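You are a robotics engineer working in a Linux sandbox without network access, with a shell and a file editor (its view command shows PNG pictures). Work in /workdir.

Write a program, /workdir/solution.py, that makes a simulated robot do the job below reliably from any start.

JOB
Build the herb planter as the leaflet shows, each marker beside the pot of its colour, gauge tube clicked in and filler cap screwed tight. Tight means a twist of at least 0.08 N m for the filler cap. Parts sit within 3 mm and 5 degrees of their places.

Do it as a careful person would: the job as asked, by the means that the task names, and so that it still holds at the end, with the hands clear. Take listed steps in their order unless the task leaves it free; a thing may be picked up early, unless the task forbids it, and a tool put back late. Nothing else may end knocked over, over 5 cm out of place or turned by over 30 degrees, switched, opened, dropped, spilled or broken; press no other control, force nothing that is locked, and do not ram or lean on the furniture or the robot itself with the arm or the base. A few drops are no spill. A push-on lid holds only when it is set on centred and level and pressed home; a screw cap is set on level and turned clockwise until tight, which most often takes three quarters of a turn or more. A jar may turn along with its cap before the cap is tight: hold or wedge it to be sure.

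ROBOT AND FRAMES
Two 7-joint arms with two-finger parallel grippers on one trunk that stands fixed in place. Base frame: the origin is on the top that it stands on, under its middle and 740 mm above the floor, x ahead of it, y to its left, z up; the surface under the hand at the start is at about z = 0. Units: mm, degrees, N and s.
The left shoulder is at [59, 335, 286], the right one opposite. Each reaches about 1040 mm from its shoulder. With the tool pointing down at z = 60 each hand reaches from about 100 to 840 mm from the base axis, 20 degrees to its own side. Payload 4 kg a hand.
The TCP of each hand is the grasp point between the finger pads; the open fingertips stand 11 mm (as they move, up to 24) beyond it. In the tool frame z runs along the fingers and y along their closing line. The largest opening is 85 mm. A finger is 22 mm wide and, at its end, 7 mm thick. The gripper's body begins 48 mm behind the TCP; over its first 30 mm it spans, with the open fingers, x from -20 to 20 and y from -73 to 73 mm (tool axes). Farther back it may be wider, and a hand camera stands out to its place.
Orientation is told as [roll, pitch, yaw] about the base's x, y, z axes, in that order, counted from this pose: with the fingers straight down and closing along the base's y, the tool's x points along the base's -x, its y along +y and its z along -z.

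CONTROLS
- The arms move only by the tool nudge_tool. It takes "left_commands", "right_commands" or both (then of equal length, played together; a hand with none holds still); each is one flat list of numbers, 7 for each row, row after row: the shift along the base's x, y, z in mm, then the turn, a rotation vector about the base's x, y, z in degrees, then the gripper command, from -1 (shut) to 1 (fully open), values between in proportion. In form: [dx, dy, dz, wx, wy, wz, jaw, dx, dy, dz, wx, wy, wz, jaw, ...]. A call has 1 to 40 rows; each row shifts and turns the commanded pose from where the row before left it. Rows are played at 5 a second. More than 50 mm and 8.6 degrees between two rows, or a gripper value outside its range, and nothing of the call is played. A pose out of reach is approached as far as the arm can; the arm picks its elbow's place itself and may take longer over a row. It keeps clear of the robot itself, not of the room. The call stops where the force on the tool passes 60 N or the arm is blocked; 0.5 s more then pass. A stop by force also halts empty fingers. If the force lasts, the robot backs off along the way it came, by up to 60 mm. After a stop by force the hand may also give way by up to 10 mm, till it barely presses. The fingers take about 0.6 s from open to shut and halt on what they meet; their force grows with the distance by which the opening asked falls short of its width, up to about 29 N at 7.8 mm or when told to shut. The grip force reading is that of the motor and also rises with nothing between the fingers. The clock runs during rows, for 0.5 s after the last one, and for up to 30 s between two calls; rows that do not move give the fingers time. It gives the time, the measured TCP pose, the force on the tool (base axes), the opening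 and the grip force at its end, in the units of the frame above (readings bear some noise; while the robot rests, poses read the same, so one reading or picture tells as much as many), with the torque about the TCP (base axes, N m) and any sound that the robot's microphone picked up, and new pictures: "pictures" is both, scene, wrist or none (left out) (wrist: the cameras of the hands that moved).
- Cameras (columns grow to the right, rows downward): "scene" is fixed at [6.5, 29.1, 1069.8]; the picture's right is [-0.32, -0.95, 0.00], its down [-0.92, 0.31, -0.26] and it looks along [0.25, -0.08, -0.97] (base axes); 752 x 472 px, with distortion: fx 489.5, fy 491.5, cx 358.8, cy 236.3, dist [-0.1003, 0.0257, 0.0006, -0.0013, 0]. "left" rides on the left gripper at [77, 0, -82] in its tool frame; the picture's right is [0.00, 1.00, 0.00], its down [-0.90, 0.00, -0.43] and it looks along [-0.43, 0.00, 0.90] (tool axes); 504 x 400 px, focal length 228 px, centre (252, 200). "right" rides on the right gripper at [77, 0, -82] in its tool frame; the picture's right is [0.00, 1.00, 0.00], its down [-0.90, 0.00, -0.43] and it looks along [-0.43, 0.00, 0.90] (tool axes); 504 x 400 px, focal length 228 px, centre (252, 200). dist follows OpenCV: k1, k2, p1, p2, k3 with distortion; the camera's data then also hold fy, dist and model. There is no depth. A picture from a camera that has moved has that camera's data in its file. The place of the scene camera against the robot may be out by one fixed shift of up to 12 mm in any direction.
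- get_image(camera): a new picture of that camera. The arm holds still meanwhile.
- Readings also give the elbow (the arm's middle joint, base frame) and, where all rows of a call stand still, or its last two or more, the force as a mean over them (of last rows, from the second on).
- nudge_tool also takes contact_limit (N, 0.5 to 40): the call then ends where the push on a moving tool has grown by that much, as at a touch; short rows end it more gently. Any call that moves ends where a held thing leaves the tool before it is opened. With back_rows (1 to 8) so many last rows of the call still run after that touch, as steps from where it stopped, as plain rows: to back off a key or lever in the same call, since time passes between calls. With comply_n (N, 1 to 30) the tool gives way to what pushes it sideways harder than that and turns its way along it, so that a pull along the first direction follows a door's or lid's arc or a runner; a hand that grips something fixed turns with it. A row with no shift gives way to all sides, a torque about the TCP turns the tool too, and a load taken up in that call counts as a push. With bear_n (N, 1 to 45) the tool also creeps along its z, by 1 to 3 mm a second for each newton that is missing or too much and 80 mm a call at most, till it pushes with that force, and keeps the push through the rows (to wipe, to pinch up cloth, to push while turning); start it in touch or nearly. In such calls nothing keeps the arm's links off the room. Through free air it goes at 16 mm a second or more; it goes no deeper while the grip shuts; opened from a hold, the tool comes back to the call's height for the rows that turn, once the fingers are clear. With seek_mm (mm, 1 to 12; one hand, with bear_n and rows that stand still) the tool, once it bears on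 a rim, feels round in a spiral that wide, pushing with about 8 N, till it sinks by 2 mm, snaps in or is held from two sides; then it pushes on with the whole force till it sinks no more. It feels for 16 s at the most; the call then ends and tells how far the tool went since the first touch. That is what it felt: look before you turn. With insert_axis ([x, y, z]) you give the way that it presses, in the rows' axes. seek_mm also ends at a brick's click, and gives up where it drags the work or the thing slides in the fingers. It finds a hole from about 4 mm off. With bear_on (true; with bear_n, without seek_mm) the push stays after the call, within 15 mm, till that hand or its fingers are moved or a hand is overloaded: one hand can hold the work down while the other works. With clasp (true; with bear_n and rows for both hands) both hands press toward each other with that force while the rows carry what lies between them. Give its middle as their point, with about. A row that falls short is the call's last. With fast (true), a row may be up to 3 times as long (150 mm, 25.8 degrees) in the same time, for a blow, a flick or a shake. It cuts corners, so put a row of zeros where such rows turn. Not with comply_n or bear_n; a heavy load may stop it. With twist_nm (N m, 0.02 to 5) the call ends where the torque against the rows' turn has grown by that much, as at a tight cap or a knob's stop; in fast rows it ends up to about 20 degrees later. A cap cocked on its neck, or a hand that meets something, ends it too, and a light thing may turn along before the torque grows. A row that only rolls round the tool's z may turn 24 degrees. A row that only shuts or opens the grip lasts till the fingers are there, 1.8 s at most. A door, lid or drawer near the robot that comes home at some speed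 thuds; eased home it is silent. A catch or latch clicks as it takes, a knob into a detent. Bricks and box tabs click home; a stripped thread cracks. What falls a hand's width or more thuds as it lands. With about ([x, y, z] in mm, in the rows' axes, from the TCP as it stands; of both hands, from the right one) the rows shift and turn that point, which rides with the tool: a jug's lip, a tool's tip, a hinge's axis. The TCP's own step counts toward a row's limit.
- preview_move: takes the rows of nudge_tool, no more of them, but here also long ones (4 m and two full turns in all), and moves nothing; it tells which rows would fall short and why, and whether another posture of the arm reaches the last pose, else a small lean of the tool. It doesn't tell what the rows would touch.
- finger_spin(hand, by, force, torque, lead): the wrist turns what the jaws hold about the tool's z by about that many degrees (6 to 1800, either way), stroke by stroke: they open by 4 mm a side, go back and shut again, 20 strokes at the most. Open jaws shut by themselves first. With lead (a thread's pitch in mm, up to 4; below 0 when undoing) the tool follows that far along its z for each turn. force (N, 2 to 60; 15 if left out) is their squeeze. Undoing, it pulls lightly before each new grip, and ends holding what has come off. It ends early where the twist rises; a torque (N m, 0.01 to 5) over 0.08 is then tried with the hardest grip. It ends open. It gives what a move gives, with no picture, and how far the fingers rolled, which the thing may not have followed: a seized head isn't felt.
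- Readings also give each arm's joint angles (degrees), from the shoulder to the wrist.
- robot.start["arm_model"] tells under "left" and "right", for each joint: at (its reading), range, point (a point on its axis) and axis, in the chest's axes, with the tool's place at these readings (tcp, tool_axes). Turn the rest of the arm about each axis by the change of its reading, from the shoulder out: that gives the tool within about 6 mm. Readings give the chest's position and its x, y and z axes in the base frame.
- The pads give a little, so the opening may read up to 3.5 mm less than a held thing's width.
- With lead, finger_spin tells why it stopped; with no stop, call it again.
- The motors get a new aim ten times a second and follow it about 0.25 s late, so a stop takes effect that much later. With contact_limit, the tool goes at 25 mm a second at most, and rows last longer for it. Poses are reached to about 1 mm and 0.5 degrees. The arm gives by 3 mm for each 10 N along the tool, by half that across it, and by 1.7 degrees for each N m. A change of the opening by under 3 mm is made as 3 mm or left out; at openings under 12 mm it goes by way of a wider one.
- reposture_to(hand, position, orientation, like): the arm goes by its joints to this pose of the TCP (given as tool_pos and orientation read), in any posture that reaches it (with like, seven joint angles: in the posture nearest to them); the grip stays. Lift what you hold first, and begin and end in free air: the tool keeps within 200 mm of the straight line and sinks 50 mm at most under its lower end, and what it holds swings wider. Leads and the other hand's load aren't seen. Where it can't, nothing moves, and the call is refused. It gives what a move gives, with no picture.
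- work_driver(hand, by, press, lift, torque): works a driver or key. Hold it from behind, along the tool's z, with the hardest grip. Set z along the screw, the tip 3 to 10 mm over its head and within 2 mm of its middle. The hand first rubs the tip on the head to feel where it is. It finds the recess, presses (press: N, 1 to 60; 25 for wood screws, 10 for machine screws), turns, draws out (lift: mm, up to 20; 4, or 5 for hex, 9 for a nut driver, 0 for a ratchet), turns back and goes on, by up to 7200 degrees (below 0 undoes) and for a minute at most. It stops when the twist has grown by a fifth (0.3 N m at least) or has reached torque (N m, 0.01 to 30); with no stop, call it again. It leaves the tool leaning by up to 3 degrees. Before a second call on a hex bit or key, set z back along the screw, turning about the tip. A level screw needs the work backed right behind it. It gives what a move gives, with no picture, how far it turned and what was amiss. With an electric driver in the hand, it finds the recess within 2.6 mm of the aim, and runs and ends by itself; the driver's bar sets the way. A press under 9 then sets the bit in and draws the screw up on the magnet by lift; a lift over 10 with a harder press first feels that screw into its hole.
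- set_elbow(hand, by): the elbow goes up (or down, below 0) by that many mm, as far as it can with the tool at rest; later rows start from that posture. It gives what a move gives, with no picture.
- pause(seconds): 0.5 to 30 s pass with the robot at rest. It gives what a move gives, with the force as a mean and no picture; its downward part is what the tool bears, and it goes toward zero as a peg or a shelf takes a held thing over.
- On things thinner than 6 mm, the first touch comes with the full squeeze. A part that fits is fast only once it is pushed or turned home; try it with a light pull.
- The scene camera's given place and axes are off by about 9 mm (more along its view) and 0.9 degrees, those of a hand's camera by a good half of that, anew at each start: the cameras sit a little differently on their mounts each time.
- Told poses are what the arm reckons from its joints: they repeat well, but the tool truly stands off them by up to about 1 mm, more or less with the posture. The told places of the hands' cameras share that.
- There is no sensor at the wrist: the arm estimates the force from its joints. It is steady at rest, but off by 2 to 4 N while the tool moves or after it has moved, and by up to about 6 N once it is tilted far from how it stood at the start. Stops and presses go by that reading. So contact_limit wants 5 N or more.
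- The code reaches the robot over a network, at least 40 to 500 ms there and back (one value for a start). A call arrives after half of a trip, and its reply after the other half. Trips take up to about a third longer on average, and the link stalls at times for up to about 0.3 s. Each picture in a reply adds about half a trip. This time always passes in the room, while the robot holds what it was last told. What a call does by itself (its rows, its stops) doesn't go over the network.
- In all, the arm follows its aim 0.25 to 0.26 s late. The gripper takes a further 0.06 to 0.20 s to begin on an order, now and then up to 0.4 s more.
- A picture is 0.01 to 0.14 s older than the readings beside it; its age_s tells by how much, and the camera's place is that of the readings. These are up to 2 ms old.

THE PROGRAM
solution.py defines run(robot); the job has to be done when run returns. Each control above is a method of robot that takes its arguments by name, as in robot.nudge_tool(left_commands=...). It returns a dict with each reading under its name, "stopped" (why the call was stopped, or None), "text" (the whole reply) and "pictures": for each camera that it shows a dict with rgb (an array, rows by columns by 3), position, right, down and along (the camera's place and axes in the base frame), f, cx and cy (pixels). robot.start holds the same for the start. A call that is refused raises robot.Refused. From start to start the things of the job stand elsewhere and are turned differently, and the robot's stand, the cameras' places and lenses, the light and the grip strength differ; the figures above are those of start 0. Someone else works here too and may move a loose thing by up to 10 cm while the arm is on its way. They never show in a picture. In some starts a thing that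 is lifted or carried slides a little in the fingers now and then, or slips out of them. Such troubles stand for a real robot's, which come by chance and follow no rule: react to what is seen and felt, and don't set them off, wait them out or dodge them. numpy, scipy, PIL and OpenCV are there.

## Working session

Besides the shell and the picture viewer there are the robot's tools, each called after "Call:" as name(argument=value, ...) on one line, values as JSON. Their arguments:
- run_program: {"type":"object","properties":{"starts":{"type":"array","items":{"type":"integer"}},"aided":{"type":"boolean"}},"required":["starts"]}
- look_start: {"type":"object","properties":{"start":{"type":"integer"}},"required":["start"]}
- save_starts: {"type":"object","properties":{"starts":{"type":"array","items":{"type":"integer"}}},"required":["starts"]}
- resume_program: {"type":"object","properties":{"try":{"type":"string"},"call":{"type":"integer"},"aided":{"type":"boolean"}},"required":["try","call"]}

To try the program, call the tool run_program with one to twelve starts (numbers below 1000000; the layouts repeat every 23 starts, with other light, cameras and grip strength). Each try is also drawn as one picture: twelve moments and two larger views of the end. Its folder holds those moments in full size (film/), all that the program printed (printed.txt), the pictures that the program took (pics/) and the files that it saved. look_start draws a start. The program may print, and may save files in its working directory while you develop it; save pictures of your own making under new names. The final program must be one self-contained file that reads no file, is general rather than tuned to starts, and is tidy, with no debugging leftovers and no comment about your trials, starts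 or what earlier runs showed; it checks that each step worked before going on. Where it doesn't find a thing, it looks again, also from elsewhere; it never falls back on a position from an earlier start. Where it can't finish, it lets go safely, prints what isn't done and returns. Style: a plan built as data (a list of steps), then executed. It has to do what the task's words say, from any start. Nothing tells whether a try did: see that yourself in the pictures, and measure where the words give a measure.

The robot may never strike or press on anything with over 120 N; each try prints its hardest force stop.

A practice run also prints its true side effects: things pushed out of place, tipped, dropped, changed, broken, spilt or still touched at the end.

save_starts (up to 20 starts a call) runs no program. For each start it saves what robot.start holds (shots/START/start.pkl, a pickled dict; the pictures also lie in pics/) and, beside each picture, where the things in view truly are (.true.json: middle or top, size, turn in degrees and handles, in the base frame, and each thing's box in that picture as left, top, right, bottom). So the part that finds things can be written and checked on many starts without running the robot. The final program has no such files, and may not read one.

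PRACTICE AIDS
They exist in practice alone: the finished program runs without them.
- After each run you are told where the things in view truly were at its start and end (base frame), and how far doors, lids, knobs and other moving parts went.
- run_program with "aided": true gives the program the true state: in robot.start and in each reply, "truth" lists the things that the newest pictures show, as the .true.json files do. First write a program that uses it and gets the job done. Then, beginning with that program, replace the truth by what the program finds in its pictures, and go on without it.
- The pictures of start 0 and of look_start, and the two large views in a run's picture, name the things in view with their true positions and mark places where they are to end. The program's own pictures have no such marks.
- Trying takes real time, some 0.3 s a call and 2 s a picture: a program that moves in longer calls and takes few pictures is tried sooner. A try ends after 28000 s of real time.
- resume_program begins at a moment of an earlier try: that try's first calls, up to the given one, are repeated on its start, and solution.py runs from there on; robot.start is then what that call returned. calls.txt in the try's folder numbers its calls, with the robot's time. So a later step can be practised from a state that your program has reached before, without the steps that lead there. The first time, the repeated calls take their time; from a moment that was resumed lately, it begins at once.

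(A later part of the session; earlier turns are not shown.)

```bash
cd /workdir && cat src/10_geom.py src/20_parts.py src/30_arm.py
```

```text
import copy
import functools
import itertools
import operator
from dataclasses import dataclass

import cv2
import numpy as np
from scipy import ndimage
from scipy.spatial.transform import Rotation

# ---------------------------------------------------------------- frames

UP = np.array([0.0, 0.0, 1.0])
TOOL_DOWN = np.diag([-1.0, 1.0, -1.0])
RATING = operator.itemgetter(0)         # of a tuple that begins with a score or a cost


def vec(*values):
    return np.array(values, float)


def unit(v):
    return v / np.maximum(np.linalg.norm(v, axis=-1, keepdims=True), 1e-9)


def wrap(angle, period=360.0):
    return (angle + period / 2) % period - period / 2


def heading(v):
    return float(np.degrees(np.arctan2(v[1], v[0])))


def angle_between(a, b):
    return float(np.degrees(np.arccos(np.clip(unit(a) @ unit(b), -1, 1))))


def turn(rotvec):
    """Rotation matrix of a rotation vector in degrees."""
    return cv2.Rodrigues(np.radians(np.asarray(rotvec, float)))[0]


def rotvec_of(matrix):
    return Rotation.from_matrix(matrix).as_rotvec(degrees=True)


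class Pose:
    """A rigid placement: rotation matrix R and position p."""

    def __init__(self, R=None, p=(0, 0, 0)):
        self.R = np.eye(3) if R is None else np.asarray(R, float)
        self.p = np.asarray(p, float)

    def __matmul__(self, other):
        return Pose(self.R @ other.R, self.R @ other.p + self.p)

    def __call__(self, points):
        return np.asarray(points, float) @ self.R.T + self.p

    def inv(self):
        return Pose(self.R.T, -self.R.T @ self.p)

    def shifted(self, shift):
        return Pose(self.R, self.p + shift)

    def raised(self, dz):
        return self.shifted(UP * dz)

    def spun(self, angle):
        """Turned about the upright through its own place."""
        return Pose(turn(UP * angle) @ self.R, self.p)

    @property
    def yaw(self):
        return heading(self.R[:, 0])

    @property
    def tilt(self):
        return angle_between(self.R[:, 2], UP)


def likeness(a, b):
    """3 where two poses are turned alike, less the more they differ."""
    return np.trace(a.R @ b.R.T)


def upright(x, y, z=0.0, yaw=0.0):
    return Pose(turn([0, 0, yaw]), (x, y, z))


def tool_pose(p, yaw, pitch=0.0):
    """Fingers down, leaned about their closing line by pitch, then turned by yaw."""
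    return Pose(turn([0, 0, yaw]) @ turn([0, pitch, 0]) @ TOOL_DOWN, p)


# ---------------------------------------------------------------- shapes

class Shape:
    """A part as upright cones and boxes, with the edges that a camera can see of it."""

    def __init__(self, step=3.0):
        self.step = step
        self.cones, self.boxes, self.flanks = [], [], []
        self.points, self.tangents = np.zeros((0, 3)), np.zeros((0, 3))

    def _add(self, points, tangents):
        self.points = np.vstack([self.points, points])
        self.tangents = np.vstack([self.tangents, tangents])
        return self

    def ring(self, r, z, at=(0, 0), count=None):
        count = count or int(np.clip(2 * np.pi * r / self.step, 16, 48))
        a = np.arange(count) * 2 * np.pi / count
        c, s = np.cos(a), np.sin(a)
        return self._add(np.c_[at[0] + r * c, at[1] + r * s, z + 0 * a], np.c_[-s, c, 0 * a])

    def line(self, a, b, count=None):
        a, b = vec(*a), vec(*b)
        count = count or int(np.clip(np.linalg.norm(b - a) / self.step, 2, 36))
        t = (np.arange(count)[:, None] + 1.0) / (count + 1)
        return self._add(a + t * (b - a), np.tile(unit(b - a), (count, 1)))

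    def rectangle(self, hx, hy, z, at=(0, 0), corner=0.0):
        x, y = at
        for s in (-1, 1):
            self.line((x - hx + corner, y + s * hy, z), (x + hx - corner, y + s * hy, z))
            self.line((x + s * hx, y - hy + corner, z), (x + s * hx, y + hy - corner, z))
        return self

    def cone(self, z0, z1, r0, r1=None, at=(0, 0), rings=(True, True), solid=True, edges=True):
        r1 = r0 if r1 is None else r1
        self.flanks.append((*at, z0, z1, r0, r1, int(np.clip(round((z1 - z0) / self.step), 1, 16)) * edges))
        if solid:
            self.cones.append((*at, z0, z1, min(r0, r1)))
        for wanted, r, z in zip(rings, (r0, r1), (z0, z1)):
            if wanted:
                self.ring(r, z, at)
        return self

    def box(self, z0, z1, hx, hy, at=(0, 0), edges=True):
        x, y = at
        self.boxes.append((x - hx, y - hy, z0, x + hx, y + hy, z1))
        if edges:
            self.rectangle(hx, hy, z0, at).rectangle(hx, hy, z1, at)
            for sx in (-hx, hx):
                for sy in (-hy, hy):
                    self.line((x + sx, y + sy, z0), (x + sx, y + sy, z1))
        return self

    def join(self, other, offset):
        """Take in another shape, shifted by offset."""
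        x, y, z = offset
        self.flanks += [(a + x, b + y, z0 + z, z1 + z, *rest) for a, b, z0, z1, *rest in other.flanks]
        self.cones += [(a + x, b + y, z0 + z, z1 + z, r) for a, b, z0, z1, r in other.cones]
        self.boxes += [tuple(np.add(box, (x, y, z, x, y, z))) for box in other.boxes]
        return self._add(other.points + offset, other.tangents)

    def lumps(self):
        """Points round each of the shape's cones and boxes."""
        a = np.arange(16) * np.pi / 8
        cones = [np.vstack([np.c_[x + r * np.cos(a), y + r * np.sin(a), z + 0 * a] for z, r in ((z0, r0), (z1, r1))])
                 for x, y, z0, z1, r0, r1, _ in self.flanks]
        return cones + [np.array(list(itertools.product(*zip(box[:3], box[3:])))) for box in self.boxes]

    def outline(self, eye):
        """Edge points and their directions as seen from eye, all in the part's frame."""
        flanks = np.reshape(self.flanks, (-1, 7))
        counts = flanks[:, 6].astype(int)
        x, y, z0, z1, r0, r1, count = np.repeat(flanks, counts, axis=0).T
        share = (np.arange(len(x)) - np.repeat(np.cumsum(counts) - counts, counts) + 0.5) / count
        slope, z, r = (r1 - r0) / (z1 - z0), z0 + share * (z1 - z0), r0 + share * (r1 - r0)
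        half = np.arccos(np.clip((r0 + slope * (eye[2] - z0)) / np.maximum(np.hypot(eye[0] - x, eye[1] - y), 1e-6), -1, 1))
        points, tangents = [self.points], [self.tangents]
        for a in np.arctan2(eye[1] - y, eye[0] - x) + np.outer((-1, 1), half):
            points.append(np.column_stack([x + r * np.cos(a), y + r * np.sin(a), z]))
            tangents.append(unit(np.column_stack([slope * np.cos(a), slope * np.sin(a), np.ones_like(a)])))
        return np.vstack(points), np.vstack(tangents)

    def hides(self, points, eye, skin=0.25):
        """Which points the solids hide from eye, all in the part's frame."""
        ray = eye - points
        ray = np.where(np.abs(ray) < 1e-6, 1e-6, ray)
        boxes = np.reshape(self.boxes, (-1, 1, 6))
        a, b = (boxes[..., :3] + skin - points) / ray, (boxes[..., 3:] - skin - points) / ray
        hidden = (np.maximum(np.minimum(a, b).max(2), 0) < np.minimum(np.maximum(a, b).min(2), 1)).any(0)
        flat = (ray[:, :2] ** 2).sum(1)
        for x, y, z0, z1, r in self.cones:
            off = points[:, :2] - (x, y)
            mid = -(off * ray[:, :2]).sum(1) / flat
            reach = np.sqrt(np.maximum(mid ** 2 - ((off ** 2).sum(1) - (r - skin) ** 2) / flat, 0))
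            a, b = (z0 + skin - points[:, 2]) / ray[:, 2], (z1 - skin - points[:, 2]) / ray[:, 2]
            hidden |= (np.maximum(np.maximum(np.minimum(a, b), mid - reach), 0)
                       < np.minimum(np.minimum(np.maximum(a, b), mid + reach), 1))
        return hidden


# ---------------------------------------------------------------- the planter, as the leaflet shows it

POT_HOLES = {"green": (-70, 40), "purple": (10, 40), "yellow": (-70, -40), "orange": (10, -40)}
MARKER_HOLES = {"green": (-34, 73), "purple": (46, 73), "yellow": (-34, -73), "orange": (46, -73)}
GAUGE_HOLE, FILLER_NECK = (78, 45), (78, -40)
TANK_FLOOR, SOCKET_TOP, TANK_RIM, DECK_LIP, DECK_TOP = 4.0, 16.0, 60.0, 7.0, 12.0


def tank_shape():
    shape = Shape(6).rectangle(115, 88, TANK_RIM, corner=8).rectangle(112.4, 85.4, TANK_RIM, corner=8)
    shape.rectangle(115, 88, 0, corner=8).box(0, TANK_FLOOR, 112, 85, edges=False)
    for side in (-1, 1):
        shape.box(0, TANK_RIM, 1.3, 88, (side * 113.7, 0), False).box(0, TANK_RIM, 115, 1.3, (0, side * 86.7), False)
    shape.step = 3
    for at, bore in [(at, 6.55) for at in POT_HOLES.values()] + [(GAUGE_HOLE, 10.0)]:
        shape.cone(TANK_FLOOR, SOCKET_TOP, bore + 2.9, at=at).ring(bore, SOCKET_TOP, at)
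    return shape


def deck_shape():
    shape = Shape(5).rectangle(115, 88, DECK_TOP, corner=8).box(0, DECK_TOP, 115, 88, edges=False)
    for at in POT_HOLES.values():
        shape.ring(24.7, DECK_TOP, at)
    for at in MARKER_HOLES.values():
        shape.ring(3.4, DECK_TOP, at, 10)
    shape.ring(11.3, DECK_TOP, GAUGE_HOLE).cone(DECK_TOP, 22, 14.8, at=FILLER_NECK, rings=(False, True))
    return shape.ring(12.1, 22, FILLER_NECK).box(DECK_TOP, 32, 45, 6, edges=False)


def leaflet_shape():
    shape = Shape(10)
    for a, b in (((0, -212, 0), (0, 212, 0)), ((0, -212, 298), (0, 212, 298)),
                 ((0, -212, 0), (0, -212, 298)), ((0, 212, 0), (0, 212, 298))):
        shape.line(a, b)
    for z0, z1 in itertools.pairwise([*range(0, 40, 4), *range(40, 301, 10)]):
        shape.box(z0, z1, 4, 214, (4, 0), False)
    return shape


def circle(r, z, count=8):
    a = np.arange(count) * 2 * np.pi / count
    return np.c_[r * np.cos(a), r * np.sin(a), z + 0 * a]


def on_axis(*heights):
    return np.outer(heights, UP)


def patch(xs, ys, z):
    return vec(*[(x, y, z) for x in xs for y in ys])


@dataclass
class Grip:
    """A way for the fingers to take a part."""
    width: float
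    at: float                                   # how far down a standing part the fingertips go; the place along a lying one
    leans: tuple = (0, 12, -12, 25, -25)        # of the tool over a standing part, about the line that the fingers close along
    offsets: tuple = (0,)                       # sideways
    across: int = None                          # the part's axis that the fingers close along, where it is not round
    cost: float = 0


@dataclass(eq=False)
class Kind:
    """What is known of a sort of part. Its frame has its origin under its foot and z up along it."""
    name: str
    shape: Shape
    core: float                 # height of the point by which it is looked for
    spots: np.ndarray           # points that show its colour
    sure: float                 # score from which it counts as seen
    plain: float                # share of its edges that a close look at it shows at least
    step: float                 # mm between the places tried in a search
    period: float = 0           # turn about z after which it looks the same; 0 if round
    grips: tuple = ()
    lying: tuple = ()           # tilt and roll of each way that it may lie on a flat top
    lying_grips: tuple = ()
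    askew: float = 0            # degrees by which it may stand askew
    slender: bool = False       # whether it may also come to rest propped at any angle

    @property
    def pivot(self):
        return UP * self.core

    def hull(self):
        return np.vstack(self.shape.lumps())

    def skin(self):
        """Points all over the part."""
        rings = [circle(r, z, 16) + (x, y, 0) for x, y, z0, z1, r0, r1, _ in self.shape.flanks
                 for r, z in np.linspace((r0, z0), (r1, z1), int((z1 - z0) / 3) + 2)]
        return np.vstack(rings + [self.shape.points])

    def resting(self, yaw, tilt=0.0, roll=0.0):
        return self.grounded(turn([0, 0, yaw]) @ turn([tilt, 0, 0]) @ turn([0, 0, roll]))

    def grounded(self, R):
        """The pose, turned by R, in which the part touches the table with its core over the origin."""
        return Pose(R, -(R @ self.pivot) * (1, 1, 0) - UP * (self.hull @ R[2]).min() * (R[2, 2] < 0.99))


LEAFLET = leaflet_shape()
TABLE = Shape(25).rectangle(405, 600, 0)
STAND = Shape().cone(0, 100, 52).box(60, 125, 98, 28, (-8, 0)).cone(0, 260, 50, at=(60, 330)).cone(0, 260, 50, at=(60, -330))

TANK = Kind("tank", tank_shape(), 60, patch((-100, -50, 0, 50, 100), (-74, 0, 74), 60), 0.35, 0.42, 6, 360)
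DECK = Kind("deck", deck_shape(), 12, patch((-105, -30, 50, 105), (-78, -8, 8, 78), 12), 0.3, 0.45, 6, 360,
            grips=(Grip(12, 16, (0, 10, -10, 20, -20, 30, -30)),))
FLOAT_RACK = Kind("float rack", Shape(6).box(0, 14, 125, 24.7), 14, patch(range(-112, 113, 32), (-17, 17), 14), 0.3, 0.3, 5, 180)
MARKER_RACK = Kind("marker rack", Shape(6).box(0, 19, 111, 15.7), 19, patch(range(-98, 99, 28), (-9, 9), 19), 0.3, 0.3, 5, 180)
WICK = Kind("wick", Shape(2.5).cone(1, 44.5, 6), 30, on_axis(25, 33, 39, 44), 0.3, 0.36, 2, grips=(Grip(12, 26),),
            lying=((90, 0),), lying_grips=(Grip(12, 33), Grip(12, 12, cost=1), Grip(44, 23, across=2, cost=2)))
FLOAT = Kind("float", Shape(2.5).cone(0, 19, 9).cone(19, 25, 9, 3, rings=(False, False)).cone(25, 79.6, 2.8, rings=(False, True)),
             58, on_axis(30, 40, 50, 60, 70, 77), 0.3, 0.42, 2, grips=(Grip(5.6, 60),), slender=True,
             lying=((90, 0), (96, 0)), lying_grips=(Grip(5.6, 62), Grip(5.6, 44, cost=0.2), Grip(18, 12, cost=0.3)))
CAP = Kind("filler cap", Shape(3).cone(0, 15.3, 20.3), 8, circle(13, 12), 0.35, 0.41, 3,
           grips=(Grip(40.6, 4.5, (0,)), Grip(40.6, 4.5, (12, -12), cost=3)))
TUBE = Kind("gauge tube", Shape(2.5).cone(0, 6.5, 9.4, 10.5, rings=(True, False)).cone(6.5, 10.2, 14.7)
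            .cone(10.2, 56, 10.3, rings=(False, False)).cone(56, 64.4, 10.6), 33, on_axis(4, 9, 20, 33, 45, 60), 0.45, 0.3, 2.5,
            grips=(Grip(21, 44),), lying=((94.5, 0), (180, 0)),
            lying_grips=(Grip(20.4, 40), Grip(20.4, 28, cost=1), Grip(64.4, 32, across=2, cost=2)))
POT = Kind("pot", Shape(4).cone(0, 28.4, 19.7, 25).ring(7, 0).cone(28.4, 46.2, 28.5).ring(25.2, 46.2)
           .cone(46.2, 71, 12.3, rings=(False, False), solid=False, edges=False), 30, circle(27, 45, 12), 0.35, 0.48, 3,
           grips=(Grip(57, 34, (0, 12, -12, 24, -24, 34, -34)),),
           lying=((72.5, 0), (89, 0), (123, 0), (180, 0)), lying_grips=(Grip(57, 38),))
DOME = Kind("dome", Shape(3).cone(0, 38, 24.2).cone(38, 44.5, 24.2, 15.5, rings=(False, False), edges=False).cone(44.5, 57, 6.8),
            25, np.vstack([circle(14, 20, 6), on_axis(50, 56)]), 0.3, 0.29, 2.5, grips=(Grip(13.6, 46),),
            lying=((90, 0), (131, 0)), lying_grips=(Grip(48.4, 24), Grip(13.6, 60, cost=0.5)))
MARKER = Kind("marker", Shape(2).cone(0, 15, 2.8, rings=(True, False)).cone(15, 17.5, 5.5)
              .cone(17.5, 37.4, 2.8, rings=(False, False)).box(37.4, 54.4, 14.8, 2.4), 46,
              np.vstack([vec((-11, 0, 42), (11, 0, 42), (-11, 0, 51), (11, 0, 51)), on_axis(5, 16, 28, 46)]), 0.3, 0.42, 2, 180,
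              grips=(Grip(4.8, 40, (0, 10, -10), (0, 4, -4)), Grip(4.8, 44, (0, 9, -9, 18, -18, 28, -28), (0, 4, -4), cost=0.5),
                     Grip(29.6, 39, offsets=(0, 5, -5), across=0, cost=1)),
              lying=((72, 90), (94.6, 0), (180, 0)), askew=3, slender=True,
              lying_grips=(Grip(4.8, 47, across=1), Grip(29.6, 46, across=0), Grip(5.6, 28, cost=0.7), Grip(5.6, 3, cost=1),
                           Grip(11, 16, cost=2), Grip(54.4, 27, across=2, cost=2)))


# ---------------------------------------------------------------- arms

UPPER_ARM, FOREARM, WRIST_TO_TCP = 420.8, 314.4, 309.5
FULL_OPENING = 85.0
MOUNT = Pose(turn([0, -25.5, 0]) @ turn([0, 0, 90]), (77, 0, -82))
OVERLOOKING = vec(0, 0, 0, 55, 0, 105, 0)
PARKED = vec(0, -15, 0, 70, 0, 80, 0)
STRETCHED = vec(0, 20, 0, 85, 0, 75, 0)


class Trouble(Exception):
    """A step went wrong in a way that another attempt may mend."""


class Lost(Trouble):
    """A thing is not where it was last seen."""

    def __init__(self, thing, around, words=None):
        super().__init__(words or f"the {thing} was not found")
        self.thing, self.around = thing, around


class Missed(Lost):
    """The fingers have not got hold of a thing, and may have moved it."""

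    def __init__(self, thing, words):
        super().__init__(thing, thing.pose.p, words)


def camera_pose(picture):
    u, _, vt = np.linalg.svd(np.array([picture["right"], picture["down"], picture["along"]], float).T)
    return Pose(u @ vt, picture["position"])


def cramp(q):
    """How near the elbow's and the wrist's joints are to their ends: 0 well within them, 1 at them."""
    return max(0, (q[3] - 132) / 10, (abs(q[4]) - 55) / 50, (q[5] - 92) / 20, (32 - q[5]) / 20, (abs(q[6]) - 128) / 37)


class Arm:
    """Moves one arm and keeps track of its commanded pose. Joint angles are signed as on the right arm."""

    def __init__(self, robot, name):
        self.robot, self.name = robot, name
        self.side = 1 if name == "left" else -1
        self.signs = vec(-self.side, 1, -self.side, 1, -self.side, 1, -self.side)
        self.shoulder = vec(60, 330 * self.side, 285.7)
        self.reply = robot.start
        self.opening = FULL_OPENING
        self.aim = self.told()
        self.mount, self.calibrated, self.tint = MOUNT, False, None

    def read(self, what):
        return np.array(self.reply[f"{self.name}_{what}"], float)

    @property
    def width(self):
        return float(self.read("gripper_width"))

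    @property
    def joints(self):
        return self.read("joint angles") * self.signs

    def told(self):
        picture = (self.reply.get("pictures") or {}).get(self.name)
        if picture is not None:
            return camera_pose(picture) @ MOUNT.inv()
        spin = Rotation.from_euler("xyz", self.read("orientation"), degrees=True).as_matrix()
        return Pose(spin @ TOOL_DOWN, self.read("tool_pos"))

    def forward(self, q):
        """Elbow, wrist and tool pose at these joint angles."""
        upper = turn([0, 0, q[0]]) @ turn([0, q[1], 0])
        fore = upper @ turn([0, 0, -q[2]]) @ turn([0, q[3], 0])
        hand = fore @ turn([0, 0, -q[4]]) @ turn([0, q[5], 0]) @ turn([0, 0, 180 - q[6]])
        elbow = self.shoulder + UPPER_ARM * upper[:, 2]
        wrist = elbow + FOREARM * fore[:, 2]
        return elbow, wrist, Pose(hand, wrist + WRIST_TO_TCP * hand[:, 2])

    def inverse(self, tool, swivel=0.0):
        """Joint angles with the elbow up, and their strain: 0 in easy postures, 1 at the joints' ends."""
        out = tool.p - WRIST_TO_TCP * tool.R[:, 2] - self.shoulder
        span, flat = np.linalg.norm(out), np.hypot(*out[:2])
        bend = np.degrees(np.arccos(np.clip((span ** 2 - UPPER_ARM ** 2 - FOREARM ** 2) / (2 * UPPER_ARM * FOREARM), -1, 1)))
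        fore = turn([0, 0, -swivel]) @ turn([0, bend, 0])
        x, y, z = UPPER_ARM * UP + FOREARM * fore[:, 2]
        ahead = np.sqrt(max(flat ** 2 - y ** 2, 0))
        q = vec(heading(out) - heading((ahead, y)), heading((out[2], ahead)) - heading((z, x)), swivel, bend, 0, 0, 0)
        M = (turn([0, 0, q[0]]) @ turn([0, q[1], 0]) @ fore).T @ tool.R
        q[4:] = -heading(M[:, 2]), angle_between(M[:, 2], UP), wrap(180 - heading((-M[2, 0], M[2, 1])))
        strain = max(cramp(q), (span - 665) / 50, (abs(q[0]) - 120) / 40, (-self.side * q[0] - 85) / 15, (150 - ahead) / 40,
                     abs(swivel) / 60)
        if abs(q[6]) > 150 and not swivel and q[1] > 20:        # the elbow swings aside to spare the last joint
            eased = [self.inverse(tool, 1.5 * (limit - q[6] % 360)) for limit in (150, 210)]
            return min((q, strain), *eased, key=lambda posture: posture[1])
        return q, strain

    def play(self, poses, hold=1, picture=False, **options):
        """Send the tool through the poses, one a row; gives the reason if it was stopped."""
        poses = list(poses) + [poses[-1] if poses else self.aim] * hold
        jaw = float(np.clip(2 * self.opening / FULL_OPENING - 1, -1, 1))
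        for first in range(0, len(poses), 40):
            rows = []
            for pose in poses[first:first + 40]:
                rows += [*(pose.p - self.aim.p), *rotvec_of(pose.R @ self.aim.R.T), jaw]
                self.aim = pose
            if picture and first + 40 >= len(poses):
                options["pictures"] = "wrist"
            self.reply = self.robot.nudge_tool(**{f"{self.name}_commands": [float(x) for x in rows]}, **options)
            if self.reply["stopped"] or "bear_n" in options:
                self.aim = self.told()
                return self.reply["stopped"]
        return None

    def path(self, targets, step=25.0):
        """Poses along straight ways through the targets, with a still one at each corner."""
        poses, last = [], self.aim
        for target in targets:
            spin, shift = rotvec_of(target.R @ last.R.T), target.p - last.p
            count = int(max(1, np.ceil(np.linalg.norm(shift) / step), np.ceil(np.linalg.norm(spin) / 8)))
            poses += poses[-1:] + [Pose(turn(spin * t) @ last.R, last.p + t * shift) for t in np.arange(1, count + 1) / count]
            last = target
        return poses

    def arrived(self, target):
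        if self.reply["stopped"]:
            self.aim = self.told()
            raise Trouble(f"the {self.name} arm was stopped: {self.reply['stopped']}")
        told = self.told()
        if np.linalg.norm(told.p - target.p) > 6 or np.linalg.norm(rotvec_of(told.R @ target.R.T)) > 3:
            self.aim = told
            log("   short", target.p, six(target, told), self.joints, self.inverse(target))  #dbg
            raise Trouble(f"the {self.name} arm fell short")
        self.aim = target

    def move(self, *targets, step=25.0, picture=False):
        """Go straight from target to target through free air."""
        self.play(self.path(targets, step), 2 if picture else 1, picture)
        self.arrived(targets[-1])

    def feel(self, target, force, step=3.0):
        """Go straight toward target until something pushes back; gives how far above it the tool has stayed."""
        self.play(self.path([target], step), contact_limit=force)
        return self.told().p[2] - target.p[2]

    def swing(self, target):
        """Go by the joints through free air, into the posture with the elbow up."""
        orientation = Rotation.from_matrix(target.R @ TOOL_DOWN).as_euler("xyz", degrees=True)
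        self.reply = self.robot.reposture_to(hand=self.name, position=target.p.tolist(), orientation=orientation.tolist(),
                                             like=(self.inverse(target)[0] * self.signs).tolist())
        self.arrived(target)

    def relax(self):
        """Press no more: the commanded height follows the tool's."""
        self.play([self.aim.raised(self.told().p[2] - self.aim.p[2])], hold=0)

    def grip(self, opening):
        self.opening = float(np.clip(opening, 0, FULL_OPENING))
        self.play([], hold=2)
        return self.width

    def picture(self):
        if self.name not in (self.reply.get("pictures") or {}):
            self.reply = {**self.reply, **self.robot.get_image(camera=self.name)}
        return self.reply["pictures"][self.name]
```

```bash
cd /workdir && cat src/35_hand.py src/40_sight.py src/45_search.py
```

```text
# ---------------------------------------------------------------- hand

def fingertip(opening):
    """How far the fingertips stand beyond the TCP."""
    return 11 + 54 * (np.sqrt(1 - ((opening / 2 - 5.1) / 57.15) ** 2) - 0.756)


def hand_pieces(opening):
    """The gripper as frustums along the tool's z; each end is (z, x from, x to, y from, y to)."""
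    tip, half, knuckle = fingertip(opening), opening / 2, 66 + opening / 12
    finger = [((tip, -11, 11, half, half + 7), (tip - 7, -11, 11, half, half + 7)),
              ((tip - 7, -11, 11, half, half + 12), (tip - 42, -13, 13, half, half + 15)),
              ((tip - 42, -18, 18, max(half - 4, 1), half + 24), (tip - 55, -18, 18, max(half - 8, 1), half + 34)),
              ((tip - 55, -18, 18, max(half - 8, 1), half + 34), (-72, -20, 20, 5, knuckle)),
              ((-72, -20, 20, 0, knuckle), (-95, -20, 20, 0, 60))]
    mirrored = [tuple((z, x0, x1, -y1, -y0) for z, x0, x1, y0, y1 in ends) for ends in finger]
    return finger + mirrored + [((-70, -32, 32, -40, 40), (-160, -40, 40, -42, 42))]


CAMERA_BODY = ((-72, 35, 98, -48, 48), (-135, 35, 112, -48, 48))


@functools.lru_cache(None)
def hand_points(opening):
    """Points all over the gripper and its camera, in the tool's frame."""
    points = []
    for ends in hand_pieces(opening) + [CAMERA_BODY]:
        step = 7 if ends[0][0] > -30 else 14
        for z, x0, x1, y0, y1 in np.linspace(*ends, int((ends[0][0] - ends[1][0]) / step / 1.5) + 2):
            xs, ys = np.meshgrid(np.linspace(x0, x1, int((x1 - x0) / step) + 2), np.linspace(y0, y1, int((y1 - y0) / step) + 2))
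            points.append(np.c_[xs.ravel(), ys.ravel(), np.full(xs.size, z)])
    return np.vstack(points)


# ---------------------------------------------------------------- pictures

EDGE_BINS = 8
TABLE_TINT = vec(0.19, 0.02)
# hue in the plane of warmth and greenness, its leeway, and the saturation from which it begins and is full
HUES = {"green": (85, 25, 0.1, 0.2), "purple": (-105, 20, 0.1, 0.2), "yellow": (18, 6.5, 0.3, 0.5),
        "orange": (-3, 6, 0.4, 0.55), "red": (-17, 7, 0.28, 0.5), "blue": (180, 25, 0.25, 0.45),
        "wood": (4, 9, 0.26, 0.33)}


def sample(image, uv):
    grid = uv.reshape(-1, uv.shape[-2], 2).astype(np.float32)
    return cv2.remap(image, grid, None, cv2.INTER_LINEAR, borderMode=cv2.BORDER_CONSTANT).reshape(*uv.shape[:-1], -1)


def disc(radius):
    return cv2.getStructuringElement(cv2.MORPH_ELLIPSE, (2 * radius + 1,) * 2)


def ramp(x, low, high):
    return np.clip((x - low) / (high - low), 0, 1)


class View:
    """One picture of a hand's camera, with its edges and colours."""

    def __init__(self, arm, picture):
        self.arm, self.opening = arm, arm.width
        self.tool = camera_pose(picture) @ MOUNT.inv()
        self.focal, self.centre = picture["f"], vec(picture["cx"] - 0.5, picture["cy"] - 0.5)
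        self.rgb = np.asarray(picture["rgb"])  #dbg
        rgb = np.asarray(picture["rgb"], np.float32)
        red, green, blue = cv2.split(np.log(cv2.GaussianBlur(rgb, (0, 0), 0.8) + 6))
        self.chroma = np.dstack([red - blue, green - (red + blue) / 2])     # warmth and greenness

        red, green, blue = cv2.split(cv2.GaussianBlur(rgb / np.float32([1.18, 1.03, 0.84]), (0, 0), 0.7))
        light = (red + green + blue) / 3
        planes = np.dstack([light, red - blue, 1.3 * green - 0.65 * (red + blue)])
        self.gx, self.gy = cv2.Sobel(planes, cv2.CV_32F, 1, 0) / 8, cv2.Sobel(planes, cv2.CV_32F, 0, 1) / 8
        xx, yy, xy = (self.gx ** 2).sum(2), (self.gy ** 2).sum(2), (self.gx * self.gy).sum(2)
        level = cv2.GaussianBlur(light, (0, 0), 3) + 40
        self.faint = level * max(0.012, 1.6 * float(np.median((np.sqrt(xx + yy) / level)[:220])))
        power = np.hypot(xx - yy, 2 * xy) + 1e-6
        sure = 255 * power / (power + 2 * self.faint ** 2)
        self.edges = [np.uint8(sure * ramp(((xx - yy) * np.cos(a) + 2 * xy * np.sin(a)) / power, 0.5, 0.9))
                      for a in np.float32(np.arange(EDGE_BINS) * 2 * np.pi / EDGE_BINS)]
        self.cache, self.narrowed = {}, None

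    @property
    def camera(self):
        return self.tool @ self.arm.mount

    def pixels(self, local):
        return local[..., :2] / np.maximum(local[..., 2:], 1) * self.focal + self.centre

    def project(self, points):
        return self.pixels(self.camera.inv()(points))

    def cached(self, key, make):
        if key not in self.cache:
            self.cache[key] = make()
        return self.cache[key]

    @property
    def clear(self):
        """1 where the picture is not covered by the hand's own fingers."""
        def make():
            mask = np.zeros(self.faint.shape, np.uint8)
            for ends in hand_pieces(self.opening):
                corners = [(x, y, max(z, -100)) for z, x0, x1, y0, y1 in ends for x in (x0, x1) for y in (y0, y1)]
                uv = np.clip(self.pixels(self.arm.mount.inv()(corners)), -3000, 3000)
                cv2.fillConvexPoly(mask, cv2.convexHull(np.int32(uv)), 1)
            mask = 1 - cv2.dilate(mask, np.ones((7, 7) if self.arm.calibrated else (45, 45), np.uint8))
            mask[:3] = mask[-36:] = mask[:, :3] = mask[:, -3:] = 0
            return mask
        return self.cached(("clear", self.arm.calibrated), make) if self.narrowed is None else self.narrowed

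    def lookup(self, local, shifts=np.zeros((1, 3))):
        """Pixel numbers of points in the camera's frame, a row for each shift; those outside land on the border."""
        x, y, z = (np.float32(shifts[:, i, None]) + np.float32(local[:, i]) for i in range(3))
        scale = np.float32(self.focal) / np.maximum(z, 1)
        (height, width), (cx, cy) = self.faint.shape, np.float32(self.centre + 0.5)
        return np.int32(np.clip(y * scale + cy, 0, height - 1)) * width + np.int32(np.clip(x * scale + cx, 0, width - 1))

    def is_clear(self, local):
        return self.clear.take(self.lookup(local)[0]) > 0

    def shows(self, points):
        return self.is_clear(self.camera.inv()(points))

    def edge_maps(self, slack):
        """For each direction, how surely an edge runs within slack pixels."""
        return self.cached(slack, lambda: np.array([cv2.dilate(plane, disc(slack)) for plane in self.edges]))

    def colour_map(self, colour):
        """How well each pixel fits a colour, from 0 to 1; the table's own colour sets the white."""
        def make():
            warm, green = cv2.split(self.chroma - (self.arm.tint - TABLE_TINT).astype(np.float32))
            if colour == "pale":
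                return (1 - ramp(warm, 0.09, 0.17)) * ramp(warm, -0.3, -0.2) * (1 - ramp(np.abs(green), 0.06, 0.12))
            if colour == "felt":
                around = cv2.medianBlur(np.uint8(np.clip(128 + 400 * warm, 0, 255)), 41) / np.float32(400) - 0.32
                return (ramp(around - warm, 0.03, 0.09) * (1 - ramp(np.abs(warm), 0.17, 0.25))
                        * (1 - ramp(np.abs(green - 0.15 * warm), 0.05, 0.1)))
            hue, near, weak, strong = HUES[colour]
            off = np.abs(wrap(np.degrees(np.arctan2(green, warm)) - hue))
            fit = ramp(np.hypot(warm, green), weak, strong) * (1 - ramp(off, near, 2 * near))
            if colour in POT_HOLES:     # lettering and glare leave gaps in a marker's plate
                fit = np.maximum(fit, 0.8 * cv2.morphologyEx(fit, cv2.MORPH_CLOSE, disc(7)))
            return fit
        return self.cached(colour, make)

    def without(self, placed_shapes):
        """The same view with whatever these shapes cover left out."""
        mask = self.clear.copy()
        for shape, pose in placed_shapes:
            for lump in shape.lumps():
                local = self.camera.inv()(pose(lump))
                if local[:, 2].min() > 20:
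                    hull = cv2.convexHull(np.int32(np.clip(self.pixels(local), -3000, 3000)))
                    cv2.fillConvexPoly(mask, hull, 0)
                    cv2.polylines(mask, [hull], True, 0, 3)
        view = copy.copy(self)
        view.narrowed = mask
        return view

    def nearest_edges(self, uv, normals, radius):
        """For each pixel, the way along its normal to the likeliest edge, and how sure that edge is."""
        steps = np.arange(-radius - 1, radius + 1.01, 0.5)
        probes = uv[:, None] + steps[None, :, None] * normals[:, None]
        gx, gy = sample(self.gx, probes), sample(self.gy, probes)
        nx, ny = normals[:, None, :1], normals[:, None, 1:]
        across, along = np.linalg.norm(gx * nx + gy * ny, axis=2), np.linalg.norm(gx * ny - gy * nx, axis=2)
        strength = np.maximum(across - along, 0)[:, 1:-1] / (sample(self.faint, uv[None])[0] + 1e-3)
        sure = strength ** 2 / (strength ** 2 + 1) * ((across[:, 1:-1] >= across[:, :-2]) & (across[:, 1:-1] > across[:, 2:]))
        best = (sure * (1 + 0.1 * np.minimum(strength, 5)) * np.exp(-(steps[1:-1] / radius) ** 2)).argmax(1)
        rows = np.arange(len(uv))
        a, b, c = across[rows, best], across[rows, best + 1], across[rows, best + 2]
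        return steps[best + 1] + 0.25 * np.clip((a - c) / np.minimum(a - 2 * b + c, -1e-6), -1, 1), sure[rows, best]


# ---------------------------------------------------------------- fitting shapes to pictures

def hidden(points, view, blockers):
    """Which points are behind one of the blockers."""
    behind = np.zeros(len(points), bool)
    for shape, pose in blockers:
        behind |= shape.hides(pose.inv()(points), pose.inv()(view.camera.p), skin=-1.0)
    return behind


def seen_outline(shape, pose, view, blockers=()):
    """The edge points of a shape that the camera faces, in the camera's frame, and their normals in the picture."""
    camera = view.camera
    eye = pose.inv()(camera.p)
    points, tangents = shape.outline(eye)
    keep = ~shape.hides(points, eye) & ~hidden(pose(points), view, blockers)
    local = camera.inv() @ pose
    points, tangents = local(points[keep]), tangents[keep] @ local.R.T
    run = unit(tangents[:, :2] - points[:, :2] * tangents[:, 2:] / np.maximum(points[:, 2:], 1))
    return points, np.c_[-run[:, 1], run[:, 0]]


def edge_terms(shape, pose, view, radius, blockers):
    """Pixel gaps between a shape's edges and the picture's, their weights, and how they change with the points."""
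    points, normals = seen_outline(shape, pose, view, blockers)
    keep = view.is_clear(points)
    points, normals = points[keep], normals[keep]
    if not len(points):
        return points, points, np.zeros(0), np.zeros(0)
    gaps, weights = view.nearest_edges(view.pixels(points), normals, radius)
    slopes = view.focal / points[:, 2:] * np.c_[normals, -(normals * points[:, :2]).sum(1) / points[:, 2]]
    return points, slopes, gaps, weights


def robust_step(slopes, gaps, weights, radius, offset, spread):
    """The change of the unknowns that closes the gaps best, given how far they already are from their prior."""
    step = np.zeros(len(spread))
    for _ in range(5):
        weighted = slopes * (weights / (1 + ((gaps - slopes @ step) / (0.4 * radius)) ** 2) ** 2)[:, None]
        step = np.linalg.solve(slopes.T @ weighted + np.diag(spread ** -2.0), weighted.T @ gaps - offset / spread ** 2)
    return step


def nudged(pose, change, pivot, axes):
    """A pose turned about its own point pivot and shifted; change is in mm and degrees along axes."""
    spin = turn(axes @ change[3:])
    return Pose(spin @ pose.R, pose(pivot) + axes @ change[:3] - spin @ pose.R @ pivot)


def refine(shape, pose, views, spread, radii=(5, 3, 2, 1.5, 1.5), blockers=(), axes=np.eye(3), pivot=np.zeros(3)):
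    """Fit a shape's pose to the pictures' edges. Gives the pose and the share of its edges that were found."""
    spread, offset, support = np.maximum(vec(*spread), 1e-3), np.zeros(6), 0.0
    for radius in radii:
        rows, gaps, weights = [], [], []
        for view in views:
            points, slopes, gap, weight = edge_terms(shape, pose, view, radius, blockers)
            camera = view.camera
            slopes = slopes @ camera.R.T
            rows.append(np.c_[slopes @ axes, np.radians(np.cross(camera(points) - pose(pivot), slopes)) @ axes])
            gaps.append(gap)
            weights.append(weight)
        rows, gaps, weights = np.vstack(rows), np.concatenate(gaps), np.concatenate(weights)
        step = robust_step(rows, gaps, weights, radius, offset, spread)
        pose, offset = nudged(pose, step, pivot, axes), offset + step
        support = float((weights * np.exp(-((gaps - rows @ step) / 1.3) ** 2)).sum() / (len(gaps) + 8))
    return pose, support


def edge_scores(shape, pose, shifts, views, step):
    """How well the pictures' edges bear out a shape at each of the shifts from pose, which lie step mm apart."""
    total, count = np.zeros(len(shifts)), np.zeros(len(shifts))
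    tiles = np.floor(shifts[:, :2] / 100) @ (1, 1000)
    for tile in np.unique(tiles):
        inside = np.nonzero(tiles == tile)[0]
        middle = shifts[inside].mean(0)
        for view in views:
            points, normals = seen_outline(shape, pose.shifted(middle), view)
            thin = slice(None, None, len(points) // 90 + 1)
            points, normals = points[thin], normals[thin]
            depth = np.median(points[:, 2])
            if depth < 40:
                continue
            bins = np.rint(np.arctan2(normals[:, 1], normals[:, 0]) * EDGE_BINS / np.pi).astype(int) % EDGE_BINS
            where = view.lookup(points, (shifts[inside] - middle) @ view.camera.R)
            shown = view.clear.take(where)
            slack = int(min(0.55 * step * view.focal / depth, 5))
            total[inside] += (view.edge_maps(slack).take(where + bins * view.faint.size) * shown).sum(1) / (255 * len(points))
            count[inside] += shown.mean(1)
    return total / (count + 0.25)


def grid(x0, x1, y0, y1, step):
    xs, ys = np.meshgrid(np.arange(x0, x1 + 1e-6, step), np.arange(y0, y1 + 1e-6, step))
    return np.c_[xs.ravel(), ys.ravel(), np.zeros(xs.size)]


# ---------------------------------------------------------------- where the cameras truly sit

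def seat_roughly(arm, kind, pose, views):
    """Shift the camera on its hand until the pictures agree on where a large thing stands; gives that pose."""
    shifts = np.vstack([grid(-21, 21, -21, 21, 3) + UP * z for z in range(-15, 16, 5)])
    rows, gaps, weights, turns = [], [], [], []
    for view in views:
        if view.shows(pose(kind.spots)).mean() > 0.5:
            start = pose.shifted(shifts[edge_scores(kind.shape, pose, shifts, [view], 4).argmax()])
            own, support = refine(kind.shape, start, [view], (4, 4, 4, 0, 0, 2))
            rows.append(np.c_[-view.camera.R, np.eye(3)[:, :2]])
            gaps.append(own.p - pose.p * (1, 1, 0))
            weights += [support ** 2] * 3
            turns.append(wrap(own.yaw - pose.yaw))
    if len(rows) < 2:
        raise Trouble(f"the {arm.name} camera has not seen enough of the {kind.name}")
    step = robust_step(np.vstack(rows), np.concatenate(gaps), np.array(weights), 20, np.zeros(5), np.full(5, 10.0))
    arm.mount, arm.calibrated = arm.mount.shifted(arm.mount.R @ step[:3]), True
    return upright(*pose.p[:2] + step[3:], 0, pose.yaw + np.median(turns))


def seat_finely(arm, placed_shapes, views, radii):
    """Fit the camera's seat on its hand together with shapes that stand on the table; gives their poses."""
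    shapes, poses = map(list, zip(*placed_shapes))
    spread = vec(4, 4, 4, 0.7, 0.7, 0.7, *[4, 4, 2] * len(shapes))
    offset = np.zeros(len(spread))
    for radius in radii:
        rows, gaps, weights = [], [], []
        for view, (i, shape) in itertools.product(views, enumerate(shapes)):
            others = [placed for k, placed in enumerate(placed_shapes) if k != i]
            points, slopes, gap, weight = edge_terms(shape, poses[i], view, radius, others)
            outer = slopes @ view.camera.R.T
            row = np.zeros((len(gap), len(spread)))
            row[:, :6] = -np.c_[slopes, np.radians(np.cross(points, slopes))]
            row[:, 6 + 3 * i:9 + 3 * i] = np.c_[outer[:, :2], np.radians(np.cross(view.camera(points) - poses[i].p, outer)[:, 2])]
            rows.append(row)
            gaps.append(gap)
            weights.append(weight)
        step = robust_step(np.vstack(rows), np.concatenate(gaps), np.concatenate(weights), radius, offset, spread)
        offset += step
        arm.mount = arm.mount @ Pose(turn(step[3:6]), step[:3])
        poses = [upright(*pose.p[:2] + change[:2], 0, pose.yaw + change[2]) for pose, change in zip(poses, step[6:].reshape(-1, 3))]
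    return poses


# ---------------------------------------------------------------- looking for parts

def colour_scores(colour, points, shifts, views):
    """How well the pictures show a colour at the points, for each of the shifts."""
    total, count = np.zeros(len(shifts)), np.zeros(len(shifts))
    for view in views:
        camera = view.camera
        where = view.lookup(camera.inv()(points), shifts @ camera.R)
        shown = view.clear.take(where)
        total += (view.colour_map(colour).take(where) * shown).mean(1)
        count += shown.mean(1)
    return total / (count + 0.1)


def edge_share(shape, pose, views, blockers=()):
    """The share of a shape's edges that the pictures show."""
    found = total = 0.0
    for view in views:
        _, _, gaps, weights = edge_terms(shape, pose, view, 2, blockers)
        found += (weights * np.exp(-(gaps / 1.5) ** 2)).sum()
        total += len(gaps)
    return found / (total + 12)


def judge(kind, colour, pose, views, blockers=()):
    """How surely a part is at this pose, from 0 to 1."""
    spots, tints = pose(kind.spots), []
    for view in views:
        shown = spots[view.shows(spots) & ~hidden(spots, view, blockers)]
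        tints += list(view.colour_map(colour).take(view.lookup(view.camera.inv()(shown))[0]))
    return edge_share(kind.shape, pose, views, blockers) * float(ramp(sum(tints) / (len(tints) + 0.1 * len(spots)), 0.1, 0.7))


def explained(kind, colour, pose, views):
    """The share of its colour round a part that the part at this pose accounts for."""
    total, rest = 1.0, 0.0
    for view in views if colour in HUES else ():
        local = view.camera.inv()(pose(kind.pivot))
        (u0, v0), (u1, v1) = np.int32(np.clip(view.pixels(local + vec((-60, -60, 0), (60, 60, 0))), 0, 1000))
        tint = view.colour_map(colour)[v0:v1, u0:u1]
        total += (tint * view.clear[v0:v1, u0:u1]).sum()
        rest += (tint * view.without([(kind.shape, pose)]).clear[v0:v1, u0:u1]).sum()
    return 1 - rest / total


def turned_poses(kind, tilt, roll=0.0, sparse=1.0):
    """Resting poses with this tilt, turn by turn about the upright."""
    reach = np.linalg.norm(kind.hull - kind.pivot, axis=1)
    stride = sparse * min(np.degrees(1.5 * kind.step / np.median(reach[reach > np.median(reach) - 1e-6])), 15)
    yaws = np.arange(0, 360 if 0 < tilt < 180 else max(kind.period, 1), stride)
    return [kind.resting(yaw, tilt, roll) for yaw in yaws]


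def propped_poses(kind):
    """Poses turned every way, each with its core at the origin."""
    poses = [pose for tilt in range(15, 180, 15) for roll in np.arange(0, max(kind.period, 1), 30)
             for pose in turned_poses(kind, tilt, roll, 1.5 / np.sin(np.radians(tilt)))]
    return [Pose(pose.R, -pose.R @ kind.pivot) for pose in poses]


def candidates(kind, colour, views, poses, places, count, least=0.35):
    """The poses, shifted to the places, that the pictures' colours and edges bear out best."""
    telling = poses[0](kind.spots if len(poses) == 1 else kind.pivot[None])
    near = np.vstack([part[colour_scores(colour, telling, part, views) > least]
                      for part in np.array_split(places, len(places) // 8000 + 1)])
    rough, picked = [], []
    for pose in poses:
        tints = colour_scores(colour, pose(kind.spots), near, views)
        best = np.argsort(-tints)[:min((tints > least).sum(), 12000 // len(poses))]
        if len(best):
            scores = edge_scores(kind.shape, pose, near[best], views, kind.step) * np.sqrt(tints[best])
            rough += [(scores[i], pose.shifted(near[best[i]])) for i in np.argsort(-scores)[:40 * count]]
    for _, pose in sorted(rough, key=RATING, reverse=True):
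        if len(picked) < 3 + 3 * count and not any(
                np.linalg.norm(pose(kind.pivot) - other(kind.pivot)) < 5 * kind.step and likeness(pose, other) > 2.7 for other in picked):
            picked.append(pose)
    return picked


def fitted(kind, colour, pose, views, blockers, free=False):
    """A candidate fitted to the pictures, as it rests or free to turn any way, with its score."""
    lies, results = pose.tilt > 1, []
    spread = (4, 4, 4, 6, 6, 6) if free else (4, 4, 2, 0, 0, 8 if kind.period or lies else 0)
    for along in (0, -6, 6) if lies and not free else (0,):
        own = refine(kind.shape, pose.shifted(along * pose.R[:, 2] * (1, 1, 0)), views, spread, (4,) * 3 * free + (4, 3, 2, 1.5),
                     blockers, pivot=kind.pivot)[0]
        results.append((judge(kind, colour, own, views, blockers), own))
    return max(results, key=RATING)


def distinct(kind, sightings):
    """The best sighting at each place, best first."""
    kept = []
    for score, pose in sorted(sightings, key=RATING, reverse=True):
        if all(np.linalg.norm(pose(kind.pivot) - other(kind.pivot)) > 7 * kind.step for _, other in kept):
            kept.append((score, pose))
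    return kept
```

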